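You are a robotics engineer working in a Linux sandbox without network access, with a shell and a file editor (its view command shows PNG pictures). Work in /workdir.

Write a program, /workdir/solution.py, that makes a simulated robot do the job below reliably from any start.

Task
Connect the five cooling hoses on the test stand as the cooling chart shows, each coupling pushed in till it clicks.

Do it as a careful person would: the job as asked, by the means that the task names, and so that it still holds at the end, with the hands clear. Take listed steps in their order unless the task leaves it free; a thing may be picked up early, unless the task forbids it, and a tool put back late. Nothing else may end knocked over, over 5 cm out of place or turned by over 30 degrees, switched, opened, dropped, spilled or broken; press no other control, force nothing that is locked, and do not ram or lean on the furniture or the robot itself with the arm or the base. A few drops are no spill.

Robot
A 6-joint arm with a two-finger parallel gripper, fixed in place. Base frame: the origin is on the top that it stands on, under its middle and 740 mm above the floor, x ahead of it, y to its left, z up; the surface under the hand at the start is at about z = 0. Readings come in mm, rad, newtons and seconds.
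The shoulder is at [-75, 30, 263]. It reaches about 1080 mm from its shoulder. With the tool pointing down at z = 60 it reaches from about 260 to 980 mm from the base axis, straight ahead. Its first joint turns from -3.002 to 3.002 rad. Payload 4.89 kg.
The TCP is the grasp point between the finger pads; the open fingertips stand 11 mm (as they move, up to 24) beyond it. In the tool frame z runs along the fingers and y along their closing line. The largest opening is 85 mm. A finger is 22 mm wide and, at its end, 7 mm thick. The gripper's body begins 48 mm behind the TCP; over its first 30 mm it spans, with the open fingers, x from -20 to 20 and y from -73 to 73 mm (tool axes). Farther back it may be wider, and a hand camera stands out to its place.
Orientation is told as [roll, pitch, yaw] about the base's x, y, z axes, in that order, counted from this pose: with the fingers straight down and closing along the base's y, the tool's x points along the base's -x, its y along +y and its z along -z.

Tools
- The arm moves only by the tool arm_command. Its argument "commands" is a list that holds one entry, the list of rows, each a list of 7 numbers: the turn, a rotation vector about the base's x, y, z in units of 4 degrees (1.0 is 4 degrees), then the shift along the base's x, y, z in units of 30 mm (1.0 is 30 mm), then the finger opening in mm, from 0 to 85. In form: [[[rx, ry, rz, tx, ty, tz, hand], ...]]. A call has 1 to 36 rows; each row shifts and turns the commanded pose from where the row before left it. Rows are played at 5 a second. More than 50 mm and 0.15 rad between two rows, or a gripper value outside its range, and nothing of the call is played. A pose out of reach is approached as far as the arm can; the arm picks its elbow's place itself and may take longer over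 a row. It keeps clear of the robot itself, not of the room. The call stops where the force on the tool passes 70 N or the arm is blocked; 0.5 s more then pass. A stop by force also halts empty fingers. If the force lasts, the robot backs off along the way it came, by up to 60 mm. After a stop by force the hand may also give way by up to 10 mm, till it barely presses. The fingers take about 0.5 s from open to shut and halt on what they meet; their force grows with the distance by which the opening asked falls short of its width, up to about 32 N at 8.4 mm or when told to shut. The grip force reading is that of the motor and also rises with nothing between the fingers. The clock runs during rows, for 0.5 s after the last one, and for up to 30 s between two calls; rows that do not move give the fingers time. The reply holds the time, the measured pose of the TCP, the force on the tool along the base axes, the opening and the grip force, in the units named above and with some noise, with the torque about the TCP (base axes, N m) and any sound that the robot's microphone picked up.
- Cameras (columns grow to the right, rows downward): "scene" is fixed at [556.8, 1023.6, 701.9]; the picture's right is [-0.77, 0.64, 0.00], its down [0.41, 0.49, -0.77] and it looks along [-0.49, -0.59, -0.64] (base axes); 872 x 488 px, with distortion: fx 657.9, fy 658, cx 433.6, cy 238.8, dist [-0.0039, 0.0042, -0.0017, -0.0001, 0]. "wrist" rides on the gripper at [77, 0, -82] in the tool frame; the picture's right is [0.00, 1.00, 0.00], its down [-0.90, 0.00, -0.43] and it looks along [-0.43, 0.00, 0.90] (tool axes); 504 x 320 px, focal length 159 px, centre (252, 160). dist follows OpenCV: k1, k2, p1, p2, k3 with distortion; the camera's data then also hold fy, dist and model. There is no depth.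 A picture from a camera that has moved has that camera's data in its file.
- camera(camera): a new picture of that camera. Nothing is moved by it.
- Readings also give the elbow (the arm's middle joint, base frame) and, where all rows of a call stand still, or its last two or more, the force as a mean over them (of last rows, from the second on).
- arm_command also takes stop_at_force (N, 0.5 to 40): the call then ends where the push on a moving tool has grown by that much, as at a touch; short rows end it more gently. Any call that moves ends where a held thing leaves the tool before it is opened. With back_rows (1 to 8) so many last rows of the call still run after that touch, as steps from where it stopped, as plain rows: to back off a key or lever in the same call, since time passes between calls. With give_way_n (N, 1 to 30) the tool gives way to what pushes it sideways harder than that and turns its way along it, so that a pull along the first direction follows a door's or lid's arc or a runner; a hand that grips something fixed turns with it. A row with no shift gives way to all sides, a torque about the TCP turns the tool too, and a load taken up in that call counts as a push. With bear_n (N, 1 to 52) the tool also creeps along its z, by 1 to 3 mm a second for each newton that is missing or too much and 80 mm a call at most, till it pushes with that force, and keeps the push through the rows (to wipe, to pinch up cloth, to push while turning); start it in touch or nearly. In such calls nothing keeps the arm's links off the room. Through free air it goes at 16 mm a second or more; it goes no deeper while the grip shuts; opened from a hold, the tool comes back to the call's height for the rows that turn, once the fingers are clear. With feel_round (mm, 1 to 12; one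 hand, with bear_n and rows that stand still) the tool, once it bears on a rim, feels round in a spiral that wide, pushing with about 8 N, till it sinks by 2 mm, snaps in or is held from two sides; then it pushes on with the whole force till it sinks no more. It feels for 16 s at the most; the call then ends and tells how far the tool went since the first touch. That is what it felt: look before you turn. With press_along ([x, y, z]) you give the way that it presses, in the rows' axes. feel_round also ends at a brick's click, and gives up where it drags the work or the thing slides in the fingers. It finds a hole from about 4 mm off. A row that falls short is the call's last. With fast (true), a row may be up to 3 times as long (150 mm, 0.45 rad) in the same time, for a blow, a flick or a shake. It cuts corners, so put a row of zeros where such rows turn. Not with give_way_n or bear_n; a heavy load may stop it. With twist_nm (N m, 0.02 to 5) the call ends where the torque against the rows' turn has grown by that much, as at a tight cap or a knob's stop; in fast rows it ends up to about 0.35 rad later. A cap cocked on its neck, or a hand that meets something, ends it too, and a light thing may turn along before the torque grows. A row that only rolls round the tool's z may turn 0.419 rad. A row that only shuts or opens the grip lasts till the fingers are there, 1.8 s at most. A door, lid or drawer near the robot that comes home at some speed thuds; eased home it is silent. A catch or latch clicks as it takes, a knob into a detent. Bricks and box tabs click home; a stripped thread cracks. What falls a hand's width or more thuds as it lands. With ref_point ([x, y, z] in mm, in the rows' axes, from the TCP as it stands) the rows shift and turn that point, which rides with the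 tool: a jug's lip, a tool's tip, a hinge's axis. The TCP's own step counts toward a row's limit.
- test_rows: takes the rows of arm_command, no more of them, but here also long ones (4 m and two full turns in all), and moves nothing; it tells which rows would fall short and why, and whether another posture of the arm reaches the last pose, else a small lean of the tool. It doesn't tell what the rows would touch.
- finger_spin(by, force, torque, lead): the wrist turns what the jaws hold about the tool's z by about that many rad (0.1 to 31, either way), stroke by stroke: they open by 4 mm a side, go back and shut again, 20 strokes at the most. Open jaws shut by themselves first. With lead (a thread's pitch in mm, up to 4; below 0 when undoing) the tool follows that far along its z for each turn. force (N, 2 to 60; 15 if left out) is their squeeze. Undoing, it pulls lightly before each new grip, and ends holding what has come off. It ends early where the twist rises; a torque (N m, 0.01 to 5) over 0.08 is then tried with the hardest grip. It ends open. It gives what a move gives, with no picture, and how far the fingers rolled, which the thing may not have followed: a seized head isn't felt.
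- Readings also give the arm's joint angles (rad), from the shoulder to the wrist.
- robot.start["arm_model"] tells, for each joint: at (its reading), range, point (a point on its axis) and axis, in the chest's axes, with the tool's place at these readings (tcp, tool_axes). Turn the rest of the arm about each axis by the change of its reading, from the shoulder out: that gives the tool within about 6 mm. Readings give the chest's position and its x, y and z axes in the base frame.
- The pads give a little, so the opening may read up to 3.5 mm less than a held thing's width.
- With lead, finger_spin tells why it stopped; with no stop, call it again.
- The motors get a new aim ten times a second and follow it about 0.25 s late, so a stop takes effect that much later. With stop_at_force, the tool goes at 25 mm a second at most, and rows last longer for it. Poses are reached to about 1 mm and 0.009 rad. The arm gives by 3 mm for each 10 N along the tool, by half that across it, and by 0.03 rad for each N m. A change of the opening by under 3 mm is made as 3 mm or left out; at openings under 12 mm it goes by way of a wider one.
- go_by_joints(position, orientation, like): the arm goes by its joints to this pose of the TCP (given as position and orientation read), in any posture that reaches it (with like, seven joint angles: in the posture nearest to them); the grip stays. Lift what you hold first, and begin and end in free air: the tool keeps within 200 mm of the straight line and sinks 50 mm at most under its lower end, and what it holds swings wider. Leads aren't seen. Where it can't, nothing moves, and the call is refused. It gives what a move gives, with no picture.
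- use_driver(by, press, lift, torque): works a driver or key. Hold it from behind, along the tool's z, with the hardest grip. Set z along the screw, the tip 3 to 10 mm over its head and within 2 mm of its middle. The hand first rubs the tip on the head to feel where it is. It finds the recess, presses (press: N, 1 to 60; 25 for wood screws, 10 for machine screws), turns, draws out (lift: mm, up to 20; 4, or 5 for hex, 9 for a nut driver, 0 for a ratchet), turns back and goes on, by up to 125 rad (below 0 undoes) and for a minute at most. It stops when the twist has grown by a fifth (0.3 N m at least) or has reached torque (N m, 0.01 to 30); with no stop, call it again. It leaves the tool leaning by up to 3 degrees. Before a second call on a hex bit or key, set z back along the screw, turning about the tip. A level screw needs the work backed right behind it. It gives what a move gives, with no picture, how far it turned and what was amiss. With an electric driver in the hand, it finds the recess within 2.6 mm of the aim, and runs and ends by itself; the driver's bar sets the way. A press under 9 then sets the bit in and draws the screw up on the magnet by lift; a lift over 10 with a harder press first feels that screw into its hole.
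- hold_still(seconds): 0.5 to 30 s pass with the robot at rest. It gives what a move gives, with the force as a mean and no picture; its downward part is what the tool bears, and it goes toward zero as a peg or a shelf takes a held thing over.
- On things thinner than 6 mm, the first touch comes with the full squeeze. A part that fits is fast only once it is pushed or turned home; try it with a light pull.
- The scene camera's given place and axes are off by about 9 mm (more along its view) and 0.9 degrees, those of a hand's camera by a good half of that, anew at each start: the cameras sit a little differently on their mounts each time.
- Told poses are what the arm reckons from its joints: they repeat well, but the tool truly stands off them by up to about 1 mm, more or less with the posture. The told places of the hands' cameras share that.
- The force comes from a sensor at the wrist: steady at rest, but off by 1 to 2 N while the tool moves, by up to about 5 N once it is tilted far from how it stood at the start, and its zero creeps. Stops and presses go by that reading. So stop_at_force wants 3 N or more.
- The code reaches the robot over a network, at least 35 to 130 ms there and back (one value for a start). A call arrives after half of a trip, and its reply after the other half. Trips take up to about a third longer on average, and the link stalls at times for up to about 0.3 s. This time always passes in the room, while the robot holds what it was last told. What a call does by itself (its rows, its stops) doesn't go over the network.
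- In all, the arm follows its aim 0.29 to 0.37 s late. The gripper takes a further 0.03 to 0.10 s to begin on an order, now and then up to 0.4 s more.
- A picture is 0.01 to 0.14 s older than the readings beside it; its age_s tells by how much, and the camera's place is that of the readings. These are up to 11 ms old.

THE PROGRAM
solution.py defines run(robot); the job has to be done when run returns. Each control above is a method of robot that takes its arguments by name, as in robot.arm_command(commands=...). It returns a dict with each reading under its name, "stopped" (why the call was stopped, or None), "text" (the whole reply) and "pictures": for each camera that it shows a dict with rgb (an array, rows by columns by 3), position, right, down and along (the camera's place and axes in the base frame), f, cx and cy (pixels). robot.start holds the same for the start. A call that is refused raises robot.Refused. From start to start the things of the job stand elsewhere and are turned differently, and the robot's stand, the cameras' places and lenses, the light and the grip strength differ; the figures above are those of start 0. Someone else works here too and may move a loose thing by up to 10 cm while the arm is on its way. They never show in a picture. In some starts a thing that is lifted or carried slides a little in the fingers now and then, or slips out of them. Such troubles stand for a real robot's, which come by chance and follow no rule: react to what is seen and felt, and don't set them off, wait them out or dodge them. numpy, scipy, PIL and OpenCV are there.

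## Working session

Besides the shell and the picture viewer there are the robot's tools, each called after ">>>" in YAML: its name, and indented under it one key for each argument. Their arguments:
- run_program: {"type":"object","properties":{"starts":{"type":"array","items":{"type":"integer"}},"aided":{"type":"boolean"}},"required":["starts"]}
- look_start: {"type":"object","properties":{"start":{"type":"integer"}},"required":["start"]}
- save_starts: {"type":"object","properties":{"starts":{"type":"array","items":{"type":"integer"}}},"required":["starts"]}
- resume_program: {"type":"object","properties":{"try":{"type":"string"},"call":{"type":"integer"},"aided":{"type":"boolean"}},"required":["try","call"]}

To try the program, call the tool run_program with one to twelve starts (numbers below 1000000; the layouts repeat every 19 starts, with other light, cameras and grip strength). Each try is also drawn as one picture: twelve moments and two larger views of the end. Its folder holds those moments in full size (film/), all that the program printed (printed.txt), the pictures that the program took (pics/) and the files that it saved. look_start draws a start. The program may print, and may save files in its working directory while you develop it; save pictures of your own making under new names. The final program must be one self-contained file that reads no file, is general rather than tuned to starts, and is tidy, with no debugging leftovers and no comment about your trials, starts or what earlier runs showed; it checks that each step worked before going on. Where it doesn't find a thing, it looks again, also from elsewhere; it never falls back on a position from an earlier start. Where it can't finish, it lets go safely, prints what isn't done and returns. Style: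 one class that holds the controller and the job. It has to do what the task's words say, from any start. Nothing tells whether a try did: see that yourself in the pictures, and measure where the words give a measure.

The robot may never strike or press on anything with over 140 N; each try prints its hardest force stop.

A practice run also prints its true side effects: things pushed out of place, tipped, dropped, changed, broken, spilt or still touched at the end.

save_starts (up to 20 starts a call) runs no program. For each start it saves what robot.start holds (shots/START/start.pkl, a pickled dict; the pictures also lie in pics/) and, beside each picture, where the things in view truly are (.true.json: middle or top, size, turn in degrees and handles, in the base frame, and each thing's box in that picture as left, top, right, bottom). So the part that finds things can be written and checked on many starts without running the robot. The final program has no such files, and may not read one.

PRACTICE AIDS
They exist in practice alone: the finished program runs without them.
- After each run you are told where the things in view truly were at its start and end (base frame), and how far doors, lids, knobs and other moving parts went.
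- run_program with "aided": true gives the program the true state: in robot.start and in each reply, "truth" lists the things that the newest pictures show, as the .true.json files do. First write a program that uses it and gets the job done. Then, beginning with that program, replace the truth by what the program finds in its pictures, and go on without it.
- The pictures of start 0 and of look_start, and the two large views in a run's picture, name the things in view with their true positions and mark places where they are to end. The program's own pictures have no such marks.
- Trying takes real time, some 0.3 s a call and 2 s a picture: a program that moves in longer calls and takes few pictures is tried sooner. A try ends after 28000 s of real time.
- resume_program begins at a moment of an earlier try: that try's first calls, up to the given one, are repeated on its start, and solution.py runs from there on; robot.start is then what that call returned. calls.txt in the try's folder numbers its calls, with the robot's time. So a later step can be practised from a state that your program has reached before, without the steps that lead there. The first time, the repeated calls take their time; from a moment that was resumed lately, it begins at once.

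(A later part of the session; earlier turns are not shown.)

```bash
cd /workdir; cat src/25_chart.py src/90_job.py
```

```text
    # ---------------------------------------------------------------- keeping the shoulder off the chart

    def chart_views(self):
        """Pictures of the chart's face, from one direction after another."""
        self.opening = WIDE
        for choice in ((0, 35, 380), (0, 45, 420), (30, 45, 400), (-30, 45, 400), (0, 65, 400), (55, 55, 380),
                       (-55, 55, 380), (90, 65, 380), (-90, 65, 380), (120, 80, 380), (0, 85, 350)):
            middle = self.world([260, 280, 130])
            if self.chart is not None:
                middle = self.chart_points(self.chart, CHART_MIDDLE)[0]
            view = self.look(middle, [choice])
            if view is not None:
                yield view

    def find_chart(self):
        return any(self.spot_chart(view) for view in self.chart_views())

    def shoulder_gaps(self, chart, pans):
        """How far the shoulder's housing stays from the chart at these angles of the first joint."""
        width, height = CHART_SIZE
        face = self.chart_points(chart, lattice(np.linspace(-width / 2, width / 2, 43), np.linspace(150, height, 16)))
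        left, radius = SHOULDER_BALL
        return np.min([spatial.distance.cdist(self.arm.shoulder + share * left * heading(pans + np.pi / 2), face).min(1)
                       for share in (0.7, 1.0)], axis=0) - radius

    def shoulder_room(self, chart):
        """The least of those gaps while the arm works round the stand."""
        x, y, _ = (self.world(lattice([-40, 470], [-330, 120], [0])) - self.arm.shoulder).T
        pans = np.arctan2(y, x) - np.arcsin(np.minimum(self.arm.side / np.hypot(x, y), 1))
        return self.shoulder_gaps(chart, np.linspace(pans.min(), pans.max(), 60)).min()

    def mind_shoulder(self):
        """Limits the first joint to the angles that it can get to without the shoulder nearing the chart."""
        pans, now = np.linspace(-np.pi, np.pi, 361), self.joints[0]
        margin = min(18, self.shoulder_gaps(self.chart, np.array([now]))[0] - 2)
        barred = pans[self.shoulder_gaps(self.chart, pans) < margin]
        self.pan_range = (barred[barred < now].max(initial=-np.pi), barred[barred > now].min(initial=np.pi))

    def chart_grip(self, chart, height, tilt, flip):
        """The pose with the pads on both faces of the chart, at its far edge."""
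        side, (across, up, normal) = self.far_side(), self.chart_axes(chart).T
        point = self.chart_points(chart, np.array([[side * (CHART_SIZE[0] / 2 - 4), height]]))[0] - 2 * normal
        return point, axes(-np.cos(tilt) * side * across - np.sin(tilt) * up, flip * up)

    def plan_slide(self, targets):
        """The first of these places to which the hand can slide the chart, with the poses before and after, or None."""
        for target in targets:
            afterward = np.vstack([self.mount, self.chart_balls(target)])
            for grip in lattice([62, 54, 75, 95, 125], [0.56, 0.6, 0.52, 0.64, 0.48, 0.7, 0.42], [1, -1]):
                first, last = self.chart_grip(self.chart, *grip), self.chart_grip(target, *grip)
                come, leave = backed_off(first, 42), backed_off(last, 42)
                way = self.polyline([come, first, last, leave], step=20.0)
                if (self.passable([come, first], 0.0, 12.0) and self.passable([last, leave], 0.0, 12.0, afterward)
                        and self.passable(way, 0.0, 12.0, self.mount) and self.route(come, margin=0.0) is not None
                        and self.reachable(way, later=True)):
                    return target, first, last
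        return None

    def slide_chart(self, targets):
        """Takes the chart by its far edge and slides it to one of these places, if the arm can."""
        self.opening = 45.0
        plan = self.plan_slide(targets)
        if plan is None or not self.travel(backed_off(plan[1], 42), margin=0.0):
            return
        target, first, last = plan
        arrived = False
        if self.feel(first, 5.0, 4) < 12:
            self.set_opening(0)
            self.dbg('chart held', self.width, self.force, target - self.chart, pic=True)  #DBG
            stopped = self.play(self.line(self.aim, last, step=4.0, angle=0.02), stop_at_force=25)
            arrived = not stopped and self.width > 1.5
            self.dbg('chart slid', self.width, self.force, self.position - last[0], pic=True)  #DBG
            self.set_opening(45)
        self.play(self.line(self.aim, backed_off(self.aim, 42), step=12.0))
        if arrived:
            self.chart = target
            self.update_fixtures()

    def far_side(self):
        """Which way along the stand leads away from the robot."""
        return np.sign(PORT_S.mean() - self.on_stand(self.arm.shoulder)[0])

    def make_room(self):
        """Slides the chart a little away from the robot if it stands where the shoulder has to swing."""
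        for _ in range(3):
            self.mind_shoulder()
            self.find_chart()
            self.dbg('room', self.chart, self.shoulder_room(self.chart))  #DBG
            if self.shoulder_room(self.chart) > 0:
                break
            self.mind_shoulder()
            if self.chart_home is None:
                self.chart_home = self.chart
            away, skew = self.far_side() * self.stand.rotation[:2, 0], self.chart[2] - self.stand.yaw
            targets = [self.chart + (*(distance * away), -share * skew)
                       for distance in range(20, 150, 10) for share in (0, 1, 1.4)]
            self.slide_chart([place for place in targets if self.shoulder_room(place) > 14][:9])
        self.pan_range = (-np.pi, np.pi)

    def chart_astray(self):
        """Whether the chart stands well away from where it was found."""
        if self.chart_home is None:
            return False
        self.find_chart()
        now, home = self.chart_points([self.chart, self.chart_home], CHART_MIDDLE)
        self.dbg('chart back', self.chart - self.chart_home, np.linalg.norm(now - home))  #DBG
        return np.linalg.norm(now - home) > 40

    def put_chart_back(self):
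        """Slides the chart back, as far as the upper arm leaves room for it, if it had to be moved far."""
        for _ in range(3):
            if not self.chart_astray():
                return
            self.slide_chart([self.chart + share * (self.chart_home - self.chart) for share in (0.75, 0.6, 0.9, 0.45)])
        if self.chart_astray():
            print("The chart is not back in its place.")

    # ---------------------------------------------------------------- the job

    def open_ports(self, colour):
        return [number for number in self.circuit[colour] if number not in self.plugged]

    def glances(self):
        """Pictures in which to look for the stand: those of the start, then new ones with the hand raised and turned."""
        yield self.snap("scene")
        yield self.snap()
        start = self.aim
        for spin in (0.0, 1.3, -1.3, 2.4, -2.4):
            poses = self.line(self.aim, (raised_to(start, 370)[0], turn(UP * spin) @ start[1]))
            if self.reachable(poses):
                self.move(poses + poses[-1:])
                yield self.snap("scene")
                yield self.snap()

    def get_bearings(self):
        """Finds the stand and the chart, calibrates the hand camera on the ports and reads the chart."""
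        self.opening = WIDE
        scene = next((view for view in self.glances() if self.spot_stand(view)), None)
        if scene is None:
            raise Setback("did not find the stand")
        if self.spot_chart(scene) and self.shoulder_room(self.chart) < 25:
            self.make_room()
        for view in self.look_round([(209, 20, 0, 45, 400, 80)]):
            self.spot_stand(view)
            self.spot_chart(view)
        views = self.look_round([(s, 0, azimuth, elevation, 180, PORT_Z) for s, azimuth, elevation in (
            (330, -45, 60), (330, 0, 80), (90, 0, 80), (90, 45, 60), (150, 80, 80), (330, 80, 80))])
        if not self.calibrate(views):
            raise Setback("did not make out the ports")
        self.balance_white(views)
        if not any(self.spot_chart(view) and self.read_chart(view) for view in self.chart_views()):
            raise Setback("could not read the chart")
        self.dbg('bearings', self.stand.origin, self.stand.top, self.chart, self.circuit)  #DBG

    def survey(self, colours):
        """Pictures the bench and finds the loose couplings of these hoses; after setbacks, from more places."""
        retry = int(max(self.setbacks[colour] for colour in colours))
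        behind = retry or any(not len(self.lines[colour]) or (self.on_stand(self.lines[colour])[:, 1] > -30).any()
                              for colour in colours)
        places = [(330, -130, 0, 75, 250), (90, -130, 0, 75, 250), (130, -110, -15, 45, 280), (300, -110, 15, 45, 280)]
        if behind:
            self.find_chart()
            places += [(330, 100, 0, 80, 270), (90, 100, 0, 80, 270), (210, 100, 0, 108, 260)]
        if retry > 1:
            veer = (25, -25, 50, -50)[retry % 4]
            places += [(s, t, veer, 65, 240) for s, t in ((0, -110), (210, -110), (460, -110), (460, 100), (210, 100))]
        views = self.look_round(places)
        self.find_edge(views)
        self.ends = []
        return self.map_hoses(views, colours)

    def choose(self, ends):
        """The best next move: (end, grasp, None) to take a coupling, or (end, None, push) to push one into the open."""
        def handicap(end):
            behind = any(other.colour == end.colour and self.on_stand(other.centre)[1] > 0 for other in ends)
            failures = sum(np.linalg.norm(end.centre - spot) < 15 for spot, _ in self.tried)
            return (20 * self.burden(end.colour) - 12 * behind + 4 * (end.colour == "white")
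                    + 20 * max(0.5 - end.score, 0) + 5 * failures)

        best, hemmed_in = (np.inf, None), []
        for extra, end in sorted(((handicap(end), end) for end in ends), key=lambda option: option[0]):
            if extra < best[0]:
                grasp = self.plan_grasp(end)
                if grasp is not None and extra + grasp.cost < best[0] and self.plan_carry(grasp) is not None:
                    best = (extra + grasp.cost, (end, grasp, None))
                roomy = grasp is not None and grasp.cost < 5
                hemmed_in.append((extra + 5 + 6 * self.setbacks[end.colour] + 15 * roomy, end))
        for extra, end in sorted(hemmed_in, key=lambda option: option[0]):
            push = self.plan_push(end) if extra + 2 < best[0] else None
            if push is not None and extra + push.cost < best[0]:
                best = (extra + push.cost, (end, None, push))
        self.dbg('ends', ' '.join('%s%.2f@%d,%d,%d' % (e.colour[0], e.score, *self.on_stand(e.centre)) for e in ends), best[0], best[1] and (best[1][0].colour, self.on_stand(best[1][0].centre).round(), 'push' if best[1][2] else 'grasp'))  #DBG
        if best[1] is None:
            raise Setback("found no coupling that can be taken")
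        return best[1]

    def plug_one(self, ends):
        """Takes the handiest of these couplings and plugs it in, or first pushes one into the open."""
        end, grasp, push = self.choose(ends)
        self.working_on = [end.colour]
        self.tried.append((end.centre, np.zeros(3) if grasp is None else grasp.side))
        if push is not None:
            self.setbacks[end.colour] += 0.4
            self.push_aside(end, push)
            return
        grasp = self.look_closely(grasp)
        plan = self.plan_carry(grasp)
        if plan is None:
            raise Setback(f"no clear way to carry the {end.colour} hose")
        self.take(grasp)
        self.bring(plan)
        self.plug(plan.number, plan.side)

    def find_free_end(self, colour):
        """Looks for the free end of a hose whose other end is home, first where it was left."""
        s, t, _ = self.on_stand(self.free_end[colour])
        views = self.look_round([(s, t, *direction, 230, 30) for direction in ((-30, 40), (0, 65), (30, 40))])
        ends = self.map_hoses(views, [colour], (s - 200, s + 200, BENCH[2], max(t + 100, -20), 0, 200))
        ends = ends or self.survey([colour])
        if ends:
            self.free_end[colour] = ends[0].centre * (1, 1, 0)
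        return ends

    def looks_plugged(self, views, number):
        """Whether the pictures show a sleeve of the right colour seated on a port."""
        colour, centre = self.plugged[number], self.port(number) + UP * SEATED
        shown = []
        for view in views:
            self.classify(view)
            spots = centre + np.outer([-6, -2, 2], UP) + 7 * unit((view.position - centre) * (1, 1, 0))
            if self.sample(view, view.free, spots).min() > 0.99:
                shown.append(self.sample(view, view.maps, spots)[:, COLOURS.index(colour)].mean())
        self.dbg('  seated', number, colour, np.array(shown)) if max(shown, default=0) < 0.7 else 0  #DBG
        return max(shown, default=0) > 0.3

    def inspect(self):
        """Looks at all ports, and reopens the job where a port looks empty and its coupling is found lying loose."""
        views = self.look_round([(s, 0, 0, elevation, 260, 60) for s, elevation in ((80, 35), (210, 45), (340, 35))])
        for number in [number for number in self.plugged if not self.looks_plugged(views, number)]:
            for end in self.survey([self.plugged[number]]):
                self.free_end[self.plugged.pop(number)] = end.centre * (1, 1, 0)
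                return False
        return True

    def step(self):
        """Does the next part of the job; tells whether there is more to do."""
        if not self.circuit:
            self.working_on = list(COLOURS)
            self.get_bearings()
            self.setbacks = dict.fromkeys(COLOURS, 0)
        waiting = [colour for colour in COLOURS if self.open_ports(colour) and self.setbacks[colour] < PATIENCE]
        begun = [colour for colour in waiting if len(self.open_ports(colour)) == 1]
        self.working_on = begun[:1] or waiting or list(COLOURS)
        if begun:
            self.plug_one(self.find_free_end(begun[0]))
        elif waiting:
            self.plug_one(self.survey(waiting))
        elif self.inspect():
            self.put_chart_back()
            return False
        return True

    def work(self):
        while min(self.setbacks.values()) < PATIENCE and self.time < TIME_LIMIT:
            try:
                if not self.step():
                    break
            except (Setback, self.robot.Refused) as setback:
                print("Setback:", setback)
                self.dbg('SETBACK', setback, pic=True)  #DBG
                for colour in self.working_on:
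                    self.setbacks[colour] += 1
                if self.held is not None:
                    self.put_down()
        missing = [name for number, name in enumerate(PORT_NAMES) if number not in self.plugged]
        print("Not connected: " + ", ".join(missing) if missing else "All five hoses are connected.")


def run(robot):
    HoseJob(robot).work()
```

```bash
cd /workdir; sed -i 's/\[0.56, 0.6, 0.52, 0.64, 0.48, 0.7, 0.42\]/[0.64, 0.6, 0.7, 0.56, 0.52, 0.48, 0.42]/' src/25_chart.py; ./build.sh; cp solution.py dev/sol_014.py; ls runs | tail -3; cat src/20_see.py
```

```text
013_start54
013_start55
013_start56
    # ---------------------------------------------------------------- pictures

    def make_view(self, picture, wrist=True):
        rgb = np.asarray(picture["rgb"])
        told = np.column_stack([picture["right"], picture["down"], picture["along"]]).astype(float)
        view = Record(rgb=rgb, wrist=wrist, told=(np.array(picture["position"], float), told), focal=picture["f"],
                      centre=np.array([picture["cx"], picture["cy"]], float) - 0.5, maps=None,
                      tool=(self.position, self.rotation), free=np.ones(rgb.shape[:2], np.float32))
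        self.place_camera(view, self.lens_fault if wrist else np.zeros(6))
        if wrist:
            self.mask_hand(view)
        return view

    @staticmethod
    def place_camera(view, fault):
        view.position = view.told[0] + view.told[1] @ fault[:3]
        view.rotation = view.told[1] @ turn(fault[3:])

    def mask_hand(self, view):
        boxes = self.hand_boxes(self.width)
        for box in boxes[boxes[:, 5] > -80]:
            corners = lattice(box[:2], box[2:4], np.maximum(box[4:], -75))
            for side in (1, -1):
                pixels, _ = self.project(view, corners * (1, side, 1) @ self.rotation.T + self.position)
                cv2.fillConvexPoly(view.free, cv2.convexHull(np.round(pixels).astype(np.int32)), 0.0)

    def snap(self, camera="wrist"):
        return self.make_view(self.robot.camera(camera=camera)["pictures"][camera], camera == "wrist")

    @staticmethod
    def project(view, points):
        local = (points - view.position) @ view.rotation
        depth = local[..., 2]
        pixels = local[..., :2] / np.maximum(depth, 1.0)[..., None] * view.focal + view.centre
        return np.clip(pixels, -5000, 5000), depth

    def sample(self, view, image, points):
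        """The values of an image where these points appear; zero outside it."""
        pixels = self.project(view, points)[0].astype(np.float32)
        flat = pixels.reshape(-1, 2)
        padded = np.vstack([flat, np.zeros((256 - len(flat) % 256, 2), np.float32)]).reshape(-1, 256, 2)
        values = cv2.remap(image, padded, None, cv2.INTER_LINEAR, borderMode=cv2.BORDER_CONSTANT)
        return values.reshape((-1,) + image.shape[2:])[:len(flat)].reshape(pixels.shape[:-1] + image.shape[2:])

    def camera_pose(self, target, azimuth, elevation, distance, above=0.15):
        """The tool pose that shows a point from a direction; azimuth 0 is the stand's front.

        The point appears `above` rad over the picture's middle, clear of the fingers.
        """
        place, axes_on_tool = self.camera_on_tool
        azimuth += self.stand.yaw - np.pi / 2
        along = -heading(azimuth, elevation + above)
        camera = axes(along, heading(azimuth + np.pi / 2))
        rotation = camera @ axes_on_tool.T
        return target + distance * heading(azimuth, elevation) - rotation @ place, rotation

    def look(self, target, choices):
        """Takes a picture of a point from the first of these (azimuth, elevation, distance) that the arm can take."""
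        for azimuth, elevation, distance in choices:
            if self.travel(self.camera_pose(target, np.radians(azimuth), np.radians(elevation), distance)):
                return self.snap()
        return None

    def look_at(self, s, t, azimuth, elevation, distance, z=0.0):
        """A picture of a place in the stand frame, from about this direction, or None."""
        steps = ((1, 0), (1, -10 if elevation > 60 else 10), (0.5, 0), (1, (75 - elevation) * 0.7))
        return self.look(self.world([s, t, z]), [(azimuth * share, elevation + tilt, distance + back)
                                                 for back in (0, 40, 90) for share, tilt in steps])

    def look_round(self, places):
        """Pictures of all these places that the arm can show."""
        self.opening = WIDE
        return [view for view in (self.look_at(*place) for place in places) if view is not None]

    # ---------------------------------------------------------------- finding the stand

    @staticmethod
    def tones(rgb):
        """Redness, yellowness and lightness, none of which changes its pattern with the exposure."""
        r, g, b = np.moveaxis(np.log(rgb.astype(np.float32) + 12), -1, 0)
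        return np.stack([1.5 * (r - g), g - b, 0.6 * g], -1)

    def stand_pattern(self, pitch):
        s, t = np.meshgrid(np.arange(-21, 439, 1.0), np.arange(-33, 25, 1.0))
        rgb = np.full(s.shape + (3,), 70.0, np.float32)
        for block, colour in enumerate(BLOCK_RGB):
            rgb[np.abs(s - 94 * block - 21) < 42] = colour
        across = np.abs(s[..., None] - PORT_S).min(-1)
        rgb[(across < 18.5) & (np.abs(t + 24.5) < 6.5)] = 190
        rgb[np.hypot(across, t) < 9] = 130
        rgb[np.hypot(across, t) < 4] = 30
        return self.tones(cv2.resize(rgb, None, fx=1 / pitch, fy=1 / pitch, interpolation=cv2.INTER_AREA))

    def match_stand(self, view, middle, span, yaws, pitch):
        """Slides the pattern of the blocks over a top view; returns the best likeness and the stand's pose."""
        pattern, image = self.stand_pattern(pitch), self.tones(cv2.GaussianBlur(view.rgb, (0, 0), 0.8))
        s, t = np.arange(-span - 230, span + 230, pitch), np.arange(-span - 30, span + 30, pitch)
        plane = np.stack(np.broadcast_arrays(s[None], t[:, None], 0.0), -1)
        best = (-1.0, None)
        for yaw in yaws:
            rotation = turn(UP * yaw)
            points = plane @ rotation.T + (middle[0], middle[1], PORT_Z)
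            pixels = self.project(view, points)[0].astype(np.float32)
            top = cv2.remap(image, pixels, None, cv2.INTER_LINEAR, borderMode=cv2.BORDER_REPLICATE)
            likeness = cv2.matchTemplate(top, pattern, cv2.TM_CCOEFF_NORMED)
            _, score, _, (column, row) = cv2.minMaxLoc(likeness)
            if score > best[0]:
                corner = points[row, column] * (1, 1, 0)
                best = (score, self.stand_at(corner + rotation @ (21.5 - pitch / 2, 33.5 - pitch / 2, 0), yaw))
        return best

    @staticmethod
    def stand_at(origin, yaw, top=PORT_Z):
        return Record(origin=np.array([origin[0], origin[1], 0.0]), yaw=yaw, rotation=turn(UP * yaw), top=top)

    def spot_stand(self, view):
        """Takes the stand's pose from a picture that shows most of it; tells whether it did."""
        ahead = view.position + view.rotation[:, 2] * min(view.position[2] / max(-view.rotation[2, 2], 0.05), 1000)
        score, stand = self.match_stand(view, ahead, 480, np.radians(np.arange(0, 360, 3)), 5.0)
        middle = stand.origin + stand.rotation[:, 0] * PORT_S.mean()
        score, stand = self.match_stand(view, middle, 30, stand.yaw + np.radians(np.arange(-3, 3.1, 0.5)), 2.0)
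        if score < 0.5:
            return False
        self.stand = stand
        self.update_fixtures()
        return True

    def find_port(self, view, centre, span):
        """The pixel of the dark bore in its bright ring near a port's supposed place, or None."""
        steps = np.arange(-span - 8, span + 8.01, 0.5)
        points = centre + np.stack(np.broadcast_arrays(steps[None], steps[:, None], 0.0), -1)
        if np.linalg.norm(centre - view.position) > 300 or self.sample(view, view.free, points).min() < 0.99:
            return None
        patch = self.sample(view, view.rgb.min(2).astype(np.float32), points)
        radius = np.hypot(*np.meshgrid(np.arange(-8, 8.01, 0.5), np.arange(-8, 8.01, 0.5))).astype(np.float32)
        likeness = cv2.matchTemplate(patch, ramp(radius, 3.5, 5.5), cv2.TM_CCOEFF_NORMED, mask=(radius <= 8) * np.float32(1))
        likeness = cv2.resize(np.nan_to_num(likeness, posinf=0, neginf=0), None, fx=5, fy=5, interpolation=cv2.INTER_CUBIC)
        _, score, _, spot = cv2.minMaxLoc(likeness)
        offset = (np.array(spot) - 2) / 10 - span
        return self.project(view, centre + np.append(offset, 0))[0] if score > 0.7 else None

    def calibrate(self, views):
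        """Solves for the stand's pose and the hand camera's true seat from the ports in several pictures."""
        def adopt(values):
            self.stand, self.lens_fault = self.stand_at(values[:2], values[2], values[3]), values[4:]
            for view in views:
                self.place_camera(view, self.lens_fault)

        def misses(values):
            adopt(values)
            ports = [self.port(number) for number in range(10)]
            pixels = [self.project(view, ports[number])[0] - pixel for view, number, pixel in sightings]
            return np.concatenate(pixels + [(values[3:] - (PORT_Z, 0, 0, 0, 0, 0, 0)) / (0.6, 20, 20, 20, 0.03, 0.03, 0.03)])

        values = np.array([*self.stand.origin[:2], self.stand.yaw, self.stand.top, *self.lens_fault])
        for span in (14, 5, 3):
            sightings = [(view, number, self.find_port(view, self.port(number), span))
                         for view in views for number in range(10)]
            sightings = [sighting for sighting in sightings if sighting[2] is not None]
            if len(sightings) < 16:
                return False
            fit = optimize.least_squares(misses, values, loss="soft_l1", f_scale=0.5, x_scale="jac")
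            values = fit.x
            adopt(values)
        self.update_fixtures()
        return np.median(np.abs(fit.fun)) < 0.5

    # ---------------------------------------------------------------- the chart

    @staticmethod
    def chart_points(places, spots):
        """Where spots (across, up) of the chart's face are when it stands at (x, y, yaw)."""
        places = np.asarray(places, float)[..., None, :]
        across, back = spots[:, 0], spots[:, 1] * np.cos(CHART_LEAN)
        cosine, sine = np.cos(places[..., 2]), np.sin(places[..., 2])
        x, y = places[..., 0] + across * cosine - back * sine, places[..., 1] + across * sine + back * cosine
        return np.stack(np.broadcast_arrays(x, y, 4 + spots[:, 1] * np.sin(CHART_LEAN)), -1)

    @staticmethod
    def chart_axes(place):
        """The directions across the chart, up its face and out of it."""
        return turn(UP * place[2]) @ turn([CHART_LEAN, 0, 0])

    def spot_chart(self, view):
        """Finds the chart as a pale board with colour where its keys and dots are; tells whether it did."""
        rgb = view.rgb.astype(np.float32) * self.balance
        pale = np.log(rgb.min(2) + 12)
        vivid = ramp(1 - (rgb.min(2) + 8) / (rgb.max(2) + 8), 0.35, 0.6) * ramp(rgb.max(2), 25, 60)
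        half, height = CHART_SIZE[0] / 2, CHART_SIZE[1]
        rim = np.array([(u, v, 0, side) for u in np.linspace(-190, 190, 8) for v, side in ((0, -1), (height, 1))]
                       + [(side * half, v, side, 0) for v in np.linspace(20, 280, 6) for side in (-1, 1)])
        marks = np.vstack([CHART_KEYS, CHART_DOTS])

        def likeness(places, blur):
            sigma = max(blur * view.focal / np.linalg.norm(view.position - self.world([209, 300, 130])), 0.4)
            maps = cv2.GaussianBlur(np.dstack([pale, vivid]), (0, 0), sigma)
            inside, outside = [self.chart_points(places, rim[:, :2] + rim[:, 2:] * side * (3 + blur)) for side in (-1, 1)]
            seen = self.sample(view, view.free, inside) * self.sample(view, view.free, outside) > 0.99
            edge = self.sample(view, maps, inside)[..., 0] - self.sample(view, maps, outside)[..., 0]
            colour = self.sample(view, maps, self.chart_points(places, marks))[..., 1]
            return (np.clip(edge / 0.25, -1, 1) * seen).mean(-1) + colour.mean(-1)

        spots = lattice(np.arange(-50, 470, 10), np.arange(90, 400, 10), np.radians(np.arange(-48, 49, 4)))
        places = np.column_stack([self.world(spots * (1, 1, 0))[:, :2], spots[:, 2] + self.stand.yaw])
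        for blur, step in ((6, 4.0), (3, 1.5), (1, 0.5)):
            scores = np.concatenate([likeness(part, blur) for part in np.array_split(places, 12)])
            places = places[np.argmax(scores)] + lattice(*[np.arange(-4, 5)] * 3) * step / (1, 1, 200)
        scores = likeness(places, 1)
        if scores.max() < 0.8:
            return False
        self.chart = places[np.argmax(scores)]
        self.update_fixtures()
        return True

    def read_chart(self, view):
        """Reads each port's colour off the diagram; tells whether that gave two ports for each hose."""
        patch = lattice([-2.5, 0, 2.5], [-2.5, 0, 2.5])
        rgb = view.rgb.astype(np.float32)
        paper = self.chart_points(self.chart, lattice(np.linspace(-180, 180, 25), np.linspace(10, 290, 25)))
        paper = self.sample(view, rgb, paper)
        paper = paper[(paper.min(1) > np.median(paper.min(1))) & (paper.max(1) < 250)]
        paper = np.median(paper, axis=0) if len(paper) > 20 else np.ones(3)
        names = []
        for dot in CHART_DOTS:
            points = self.chart_points(self.chart, dot + patch)
            r, g, b = np.log(np.median(self.sample(view, rgb, points), axis=0) / paper + 1e-3)
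            if self.sample(view, view.free, points).min() < 0.99:
                return False
            leads = {"blue": b - g, "green": g - max(r, b), "red": r - g - 0.2, "yellow": min(r, g) - b, "white": 0.22}
            names.append(max(leads, key=leads.get))
        if any(names.count(colour) != 2 for colour in COLOURS):
            return False
        self.circuit = {colour: [port for port, name in enumerate(names) if name == colour] for colour in COLOURS}
        return True
```

```bash
cd /workdir; cat src/30_find.py
```

```text
    # ---------------------------------------------------------------- finding hoses and couplings

    def balance_white(self, views):
        """Takes the hand camera's colour cast from the white labels on the stand."""
        spots = self.world(lattice(np.add.outer(PORT_S, np.arange(-14, 15, 7)).ravel(), [-29.5, -19.5], [45]))
        rgb = np.vstack([self.sample(view, view.rgb * view.free[..., None], spots) for view in views])
        rgb = rgb[(rgb.max(1) < 250) & (rgb.min(1) > 20)]
        if len(rgb) > 20:
            rgb = rgb[rgb.min(1) >= np.percentile(rgb.min(1), 60)]
            self.balance = np.median(rgb[:, 1:2] / rgb, axis=0).astype(np.float32)

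    def find_edge(self, views):
        """Finds the bench's front edge, where its warm tone gives way to the floor."""
        across = np.arange(-70.0, -330.0, -2.0)
        spots = self.world(lattice(across, np.arange(0, 420, 10), [0])[:, [1, 0, 2]]).reshape(len(across), -1, 3)
        floor, seen = np.zeros((2, len(across)))
        for view in views:
            rgb, free = self.sample(view, view.rgb * self.balance, spots), self.sample(view, view.free, spots) > 0.99
            floor += (free & (rgb[..., 2] > 0.97 * rgb[..., 1])).sum(1)
            seen += free.sum(1)
        beyond = np.cumsum(((2 * floor - seen) / np.maximum(seen, 10))[::-1])[::-1]
        self.edge = across[np.argmax(beyond)] if beyond.max() > 3 else BENCH[2]

    @staticmethod
    def box_depth(origin, rays, box):
        """The depth at which each ray enters a box; infinite where it misses."""
        rays = np.where(np.abs(rays) < 1e-6, 1e-6, rays)
        low, high = [(np.float32(box[k::2] - origin)) / rays for k in (0, 1)]
        enter, leave = np.minimum(low, high), np.maximum(low, high)
        enter = np.maximum(np.maximum(enter[..., 0], enter[..., 1]), enter[..., 2])
        leave = np.minimum(np.minimum(leave[..., 0], leave[..., 1]), leave[..., 2])
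        return np.where((enter < leave) & (enter > 0), enter, np.inf)

    def backdrop(self, view):
        """How far each pixel sees, whether it would show the bare bench, and whether it would show a block."""
        columns, rows = np.meshgrid(*[np.arange(size) for size in view.free.shape[::-1]])
        pixels = (np.dstack([columns, rows]) - view.centre) / view.focal
        view.rays = np.float32(np.dstack([pixels, np.ones_like(rows)]) @ view.rotation.T)
        origin, rays = self.on_stand(view.position), view.rays @ np.float32(self.stand.rotation)
        parts = [self.box_depth(origin, rays, box) for box in STAND_BOXES]
        fixed = parts + [self.box_depth(view.position, view.rays, box) for box in (*MOUNT_BOXES, COLUMN_BOX)]
        fixed += [self.box_depth(origin, rays, (PORT_S[k] - 7, PORT_S[k] + 7, -7, 7, 45, 68)) for k in self.plugged]
        if self.chart is not None:
            frame = self.chart_axes(self.chart)
            eye = (view.position - (*self.chart[:2], 4)) @ frame
            fixed.append(self.box_depth(eye, view.rays @ np.float32(frame), CHART_BOX))
        depth = np.min(fixed, axis=0)
        bench = np.isfinite(self.box_depth(origin, rays, (*BENCH[:2], self.edge, BENCH[3], -1, 0))) & np.isinf(depth)
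        blocks = np.isfinite(np.min([parts[k] for k in WARM_PARTS], axis=0))
        charted = np.isfinite(fixed[-1]) & (self.chart is not None)
        grow = np.ones((5, 5), np.uint8)
        return (np.float32(np.minimum(depth, 5000)), cv2.erode(np.float32(bench), grow),
                cv2.dilate(np.float32(blocks), grow), cv2.dilate(np.float32(charted), grow))

    def classify(self, view):
        """Works out how much each pixel looks like each hose and like brass, and where the backdrop does too."""
        if view.maps is not None:
            return
        view.depth, bench, blocks, charted = self.backdrop(view)
        rgb = cv2.GaussianBlur(view.rgb * np.float32(self.balance), (0, 0), 0.6)
        total = rgb.sum(2) + 15
        redness, warmth = (rgb[..., 0] - rgb[..., 1]) / total, (rgb[..., 1] - rgb[..., 2]) / total
        bare = (bench * view.free > 0) & (warmth > 0.02) & (warmth < 0.11)
        level, tint = (np.median(total[bare]), np.median(warmth[bare])) if bare.sum() > 500 else (380, 0.06)
        light = total / level
        warm = ramp(warmth - 0.6 * np.maximum(redness - 0.1, 0), 0.10, 0.17) * ramp(redness, -0.10, -0.05)
        maps = {"blue": ramp(-warmth - 0.5 * redness, 0.10, 0.22),
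                "yellow": warm * ramp(warmth - redness + 0.1 * np.clip(light - 0.9, 0, 0.5), 0.135, 0.185),
                "green": ramp(-redness, 0.05, 0.17) * ramp(warmth, 0.03, 0.08),
                "white": (ramp(tint - warmth + 0.02 * np.clip(light - 1, 0, 1), 0.022, 0.045) * ramp(light, 0.7, 1.0)
                          * ramp(warmth, -0.05, -0.03) * ramp(-np.abs(redness), -0.08, -0.05)),
                "red": ramp(redness - 2 * np.abs(warmth), 0.04, 0.20)}
        maps["white"] *= 1 - cv2.dilate(maps["blue"], np.ones((5, 5)))
        brass = warm * ramp(redness - warmth - 0.04 * np.minimum(light - 1, 0), -0.225, -0.175)
        view.maps = np.float32(np.dstack([maps[colour] for colour in COLOURS] + [brass]))
        view.glare = np.float32(ramp(light, 1.35, 1.6))
        vague = {"white": 1 - bench, "yellow": np.maximum(blocks, charted), "red": np.maximum(blocks / 2, charted)}
        view.vague = np.dstack([vague.get(colour, charted) for colour in COLOURS] + [vague["yellow"]])

    def carve(self, views, points):
        """For each point and colour, how well all the pictures agree that there is something of that colour."""
        votes, weights, witnesses = np.zeros((3, len(points), BRASS + 1), np.float32)
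        for view in views:
            self.classify(view)
            depth = (points - view.position) @ view.rotation[:, 2]
            free, limit = self.sample(view, np.dstack([view.free, view.depth]), points).T
            seen = np.flatnonzero((free > 0.99) & (depth < limit + 3) & (depth > 60))
            if len(seen):
                maps, vague = self.sample(view, view.maps, points[seen]), self.sample(view, view.vague, points[seen])
                covered = (maps * (1 - vague)).max(1, keepdims=True) * (1 - maps)
                weight = (1 - 0.7 * vague * maps) * (1 - 0.7 * covered)
                votes[seen] += weight * np.log(0.95 * maps + 0.05)
                weights[seen] += weight
                witnesses[seen] += maps * (1 - vague)
        return np.exp(votes / np.maximum(weights, 1e-3)) * ramp(weights, 0.3, 0.6), witnesses

    def hull(self, views, box=BENCH):
        """Carves a grid over a box of the stand frame."""
        ranges = [np.arange(low, high, VOXEL) + VOXEL / 2 for low, high in zip(box[::2], box[1::2])]
        points = np.float32(self.world(lattice(*ranges)))
        shape = tuple(len(values) for values in ranges)
        agree, witnesses = np.zeros((2, len(points), BRASS + 1), np.float32)
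        hinted = np.zeros(len(points), np.float32)
        for view in views:
            self.classify(view)
            hinted += self.sample(view, view.maps.max(2) * view.free, points)
        chosen = np.flatnonzero(hinted > 1.0)
        agree[chosen], witnesses[chosen] = self.carve(views, points[chosen])
        return Record(points=points.reshape(shape + (3,)), agree=agree.reshape(shape + (-1,)),
                      sure=(agree * ramp(witnesses, 0.9, 1.5)).reshape(shape + (-1,)))

    def patch(self, view, colour, centre, axis):
        """The pixels round a coupling: their rays, what they show and how far they may be trusted."""
        self.classify(view)
        channel = COLOURS.index(colour)
        middle, depth = self.project(view, centre + 9 * axis)
        if depth < 60:
            return None
        size = np.linalg.norm(centre + 9 * axis - view.position) / depth * 46 * view.focal / depth
        window = tuple(slice(max(int(at - size), 0), max(int(at + size), 0)) for at in middle[::-1])
        rays, blur = unit(view.rays[window].reshape(-1, 3)), 1.2 * depth / view.focal
        near = np.max(self.cover(view.position, rays, centre, axis, blur, grow=5.0), axis=0) > 0.5
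        near &= view.free[window].ravel() > 0.99
        hidden = near & (view.depth[window].ravel() < depth - 8)
        near &= ~hidden
        if near.sum() < max(30, 3 * hidden.sum()):
            return None
        maps, vague, glare = view.maps[window], view.vague[window], view.glare[window]
        own, pale = maps[..., channel], [COLOURS.index(name) for name in ("yellow", "white") if name != colour]
        metal = np.maximum(maps[..., BRASS] * (1 - own), (maps * (1 - vague))[..., pale].max(2) * glare)
        body = ndimage.grey_closing(np.minimum(own + metal, 1), 4)
        foreign = np.delete(maps * (1 - vague), [channel, BRASS], axis=2).max(2)
        doubt = np.maximum(own * vague[..., channel], metal * vague[..., BRASS])
        shine = glare * (own if colour in ("white", "yellow") else 0)
        layers = {"own": own, "metal": body - own if colour != "yellow" else metal, "body": body, "shine": shine,
                  "doubt": doubt, "trust": 1 - 0.8 * foreign * (1 - maps[..., BRASS])}
        return Record(origin=view.position, rays=rays[near], blur=blur,
                      **{name: layer.ravel()[near] for name, layer in layers.items()})

    @staticmethod
    def cover(origin, rays, centre, axis, blur, grow=0.0):
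        """How much of each ray's pixel the hose's stub, the sleeve, the nut and the stem each fill."""
        offset = origin - centre
        cosine = rays @ axis
        sine = np.sqrt(np.maximum(1 - cosine ** 2, 1e-3))
        miss = np.abs(rays @ np.cross(axis, offset)) / sine
        along = offset @ axis + cosine * (cosine * (offset @ axis) - rays @ offset) / sine ** 2
        shares = []
        for start, end, radius in (STUB, SLEEVE, NUT, STEM):
            slack = np.sqrt(np.maximum((radius + grow) ** 2 - miss ** 2, 0)) * np.abs(cosine)
            start -= 10 * (start == STUB[0] and not grow)
            inside = np.minimum(along - start, end + 2.5 * grow * (end == STEM[1]) + grow - along) * sine + slack
            shares.append(ramp(radius + grow - miss, -blur, blur) * ramp(inside, -blur, blur))
        return shares

    def compare(self, patch, centre, axis):
        """What a coupling would show against what the patch shows: (drawn, seen, weight) for plastic, brass, both."""
        stub, sleeve, nut, stem = self.cover(patch.origin, patch.rays, centre, axis, patch.blur)
        plastic, metal = np.minimum(stub + sleeve, 1), np.minimum(nut + stem, 1)
        body = np.maximum(np.maximum(stub, stem), np.minimum(sleeve + nut, 1))
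        plastic = plastic if (patch.origin - centre) @ axis < NUT[0] else body - metal
        plastic = np.clip(plastic, 0, body)
        metal = body - plastic
        weight = patch.trust * (1 - 0.85 * patch.doubt * (1 - body)) * (1 - 0.5 * patch.shine * metal)
        return np.array([[plastic, metal, body], [patch.own, patch.metal, patch.body], [weight, weight / 2, weight]])

    @staticmethod
    def descend(misses, count, steps=7):
        """Least squares from zero for values in mm, by damped Gauss-Newton steps of limited length."""
        values = np.zeros(count)
        now = misses(values)
        for _ in range(steps):
            slopes = np.array([(misses(values + step) - now) / 0.3 for step in np.eye(count) * 0.3])
            step = -np.linalg.solve(slopes @ slopes.T + 0.02 * np.eye(count), slopes @ now)
            tries = [values + step * min(share, 3 / max(np.abs(step).max(), 1e-6)) for share in (0.4, 1.0, 2.0)]
            results = [misses(trial) for trial in tries]
            best = int(np.argmin([result @ result for result in results]))
            if results[best] @ results[best] > 0.999 * (now @ now):
                break
            values, now = tries[best], results[best]
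        return values

    def overlap(self, patches, centre, axis):
        """From 0 to 1: how well a coupling's plastic, its brass and its outline all match the patches."""
        drawn, seen, weight = np.concatenate([self.compare(patch, centre, axis) for patch in patches], axis=2)
        shared = (weight * np.minimum(drawn, seen)).sum(1)
        scores = shared / np.maximum((weight * np.maximum(drawn, seen)).sum(1), 20)
        scores[1] = shared[1] / max((weight[1] * drawn[1]).sum(), 20)
        return float(np.prod(scores) ** (2 / 3))

    @staticmethod
    def clearances(centre, axis):
        """How high the sleeve's end, the nut's end and the tip of a coupling are over the bench."""
        level = np.hypot(axis[0], axis[1])
        return centre[2] + axis[2] * np.array([SLEEVE[0], NUT[1], STEM[1] - 3.5]) - (7.5 * level, 7.5 * level, 3.5)

    def fit_coupling(self, views, colour, centre, axis, rounds=2):
        """Fits a coupling's place and direction to the pictures that show it best."""
        def placed(values):
            return centre + values[:3] - 6 * frame @ values[3:] / 20, unit(axis + frame @ values[3:] / 20)

        def misses(values):
            drawn, seen, weight = np.concatenate([self.compare(patch, *placed(values)) for patch in patches], axis=2)
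            sunk = np.minimum(self.clearances(*placed(values)), 0)
            return np.concatenate([((drawn - seen) * weight).ravel(), 3 * sunk])

        score = 0.0
        for _ in range(rounds):
            patches = [self.patch(view, colour, centre, axis) for view in views]
            patches = sorted(filter(None, patches), key=lambda patch: patch.blur)[:4]
            if len(patches) < 2:
                return Record(colour=colour, centre=centre, axis=axis, score=0.0)
            frame = axes(axis, np.cross(axis, (0.3, 0.2, 1)))[:, :2]
            centre, axis = placed(self.descend(misses, 5))
            score = self.overlap(patches, centre, axis)
            if score < 0.2:
                break
        return Record(colour=colour, centre=centre, axis=axis, score=score)

    def guesses(self, hull, colour):
        """Likely (centre, axis) of couplings in a hull: a thick piece of the colour with brass ahead of it."""
        channel = COLOURS.index(colour)
        own, brass = [ndimage.gaussian_filter((hull.agree[..., k] + hull.sure[..., k]) / 2, 0.9, mode="constant")
                      for k in (channel, BRASS)]
        rank = own * ndimage.maximum_filter(brass, 9) * (ndimage.maximum_filter(
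            np.maximum(hull.sure[..., channel], hull.sure[..., BRASS]), 9) > 0.6)
        cells = np.argwhere(rank > 0.04)
        cells = cells[np.argsort(-rank[tuple(cells.T)])[:3000]]
        count = np.arange(300) + 0.5
        ways = heading(count * 2.39996, np.arcsin(count / 150 - 1))

        def along(volume, distance):
            spots = cells[:, None] + ways * distance / VOXEL
            return ndimage.map_coordinates(volume, spots.reshape(-1, 3).T, order=1).reshape(spots.shape[:2])

        if not len(cells):
            return []
        fits = (own[tuple(cells.T)][:, None] * along(brass, 16) * (along(brass, 27) + 0.1) * (along(own, -16) + 0.05)
                * (1.05 - along(own, 17)))
        centres, found = np.float64(hull.points[tuple(cells.T)]), []
        while fits.max() > 0.002 and len(found) < 7:
            cell, way = np.unravel_index(np.argmax(fits), fits.shape)
            found.append((centres[cell], self.stand.rotation @ ways[way]))
            fits[np.ix_(np.linalg.norm(centres - centres[cell], axis=1) < 20, ways @ ways[way] > -0.2)] = 0
        return found

    def buried(self, end):
        """Whether a supposed coupling would lie inside the stand or the chart."""
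        spots = end.centre + np.outer([-4, 6, 16], end.axis)
        solids = [(self.on_stand(spots), box) for box in STAND_BOXES]
        if self.chart is not None:
            solids.append(((spots - (*self.chart[:2], 4)) @ self.chart_axes(self.chart), CHART_BOX))
        return any(np.linalg.norm(points - np.clip(points, box[::2], box[1::2]), axis=1).min() < 3
                   for points, box in solids)

    def couplings(self, views, hull, colours):
        """The loose couplings of these hoses that the pictures show, the surest first."""
        taken = [self.port(number) + UP * height for number in self.plugged for height in (7, SEATED)]
        found = [self.fit_coupling(views, colour, centre, axis) for colour in colours
                 for centre, axis in self.guesses(hull, colour)
                 if all(np.linalg.norm(centre - spot) > 14 for spot in taken)]
        kept = []
        for end in sorted(found, key=lambda end: -end.score):
            spots = [end.centre, end.centre + 16 * end.axis]
            rivals = [other for other in kept if other.colour == end.colour]
            if (end.score > 0.33 and not self.buried(end) and len(rivals) < max(len(self.open_ports(end.colour)), 1)
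                    and all(np.linalg.norm(end.centre - other.centre) > 45 for other in rivals)
                    and not (taken and spatial.distance.cdist(spots, taken).min() < 12)):
                kept.append(end)
                taken += spots
        return kept

    @staticmethod
    def hose_line(hull, colour):
        """Points along the middle of a hose, as far as the hull shows it."""
        sure = hull.sure[..., COLOURS.index(colour)]
        labels, _ = ndimage.label(ndimage.binary_dilation(sure > 0.45), np.ones((3, 3, 3)))
        sizes = np.bincount(labels[sure > 0.45], minlength=labels.max() + 1)
        chosen = (sure > 0.45) & (sizes[labels] >= 14)
        points, weights = np.float64(hull.points[chosen]), sure[chosen] ** 3
        if not len(points):
            return points
        tree = spatial.cKDTree(points)
        for _ in range(2):
            points = np.array([np.average(tree.data[near], axis=0, weights=weights[near])
                               for near in tree.query_ball_point(points, 9.5)])
        return points[np.unique(np.round(points / 2.5), axis=0, return_index=True)[1]]

    def traced(self, colour, points):
        """Of the points that look like a hose, the run that joins its couplings, or that hangs on its one coupling."""
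        anchors = ([end.centre - 12 * end.axis for end in self.ends if end.colour == colour]
                   + [self.port(number) + UP * (SEATED + 12) for number in self.plugged if self.plugged[number] == colour])
        if not anchors or not len(points):
            return points
        points = np.vstack(anchors[:2] + [points])
        hops = spatial.distance.cdist(points, points)
        if len(anchors) == 1:
            labels = sparse.csgraph.connected_components(hops < 16)[1]
            return points[labels == labels[0]]
        before = sparse.csgraph.dijkstra(hops ** 2 + 9, indices=0, return_predecessors=True)[1]
        run, at = [], 1
        while at:
            hop = hops[at, before[at]]
            run.append(np.linspace(points[at], points[before[at]], int(hop / 3) + 2)[:-1 if hop < 60 else 1])
            at = before[at]
        return np.vstack(run)

    def map_hoses(self, views, colours, box=BENCH):
        """Notes where the hoses run inside a box, and where the loose couplings of some of them are."""
        def inside(points):
            local = self.on_stand(points)
            return ((local > box[::2]) & (local < box[1::2])).all(-1)

        hull = self.hull(views, box)
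        found = self.couplings(views, hull, colours)
        self.ends = found + [end for end in self.ends if end.colour not in colours and self.open_ports(end.colour)]
        for colour, points in self.lines.items():
            self.lines[colour] = self.traced(colour, np.vstack([points[~inside(points)], self.hose_line(hull, colour)]))
        return found

    def burden(self, colour):
        """How many other loose hoses lie on top of this one."""
        def between_couplings(name):
            points = self.lines[name]
            for end in self.ends:
                points = points[np.linalg.norm(points - end.centre, axis=1) > 20]
            return points

        own, count = between_couplings(colour), 0
        for other in COLOURS:
            points = between_couplings(other)
            if other != colour and len(self.open_ports(other)) == 2 and len(own) and len(points):
                distance = spatial.distance.cdist(own[:, :2], points[:, :2])
                if distance.min() < 9:
                    near = distance < distance.min() + 14
                    count += points[near.any(0), 2].mean() > own[near.any(1), 2].mean() + 2
        return count
```

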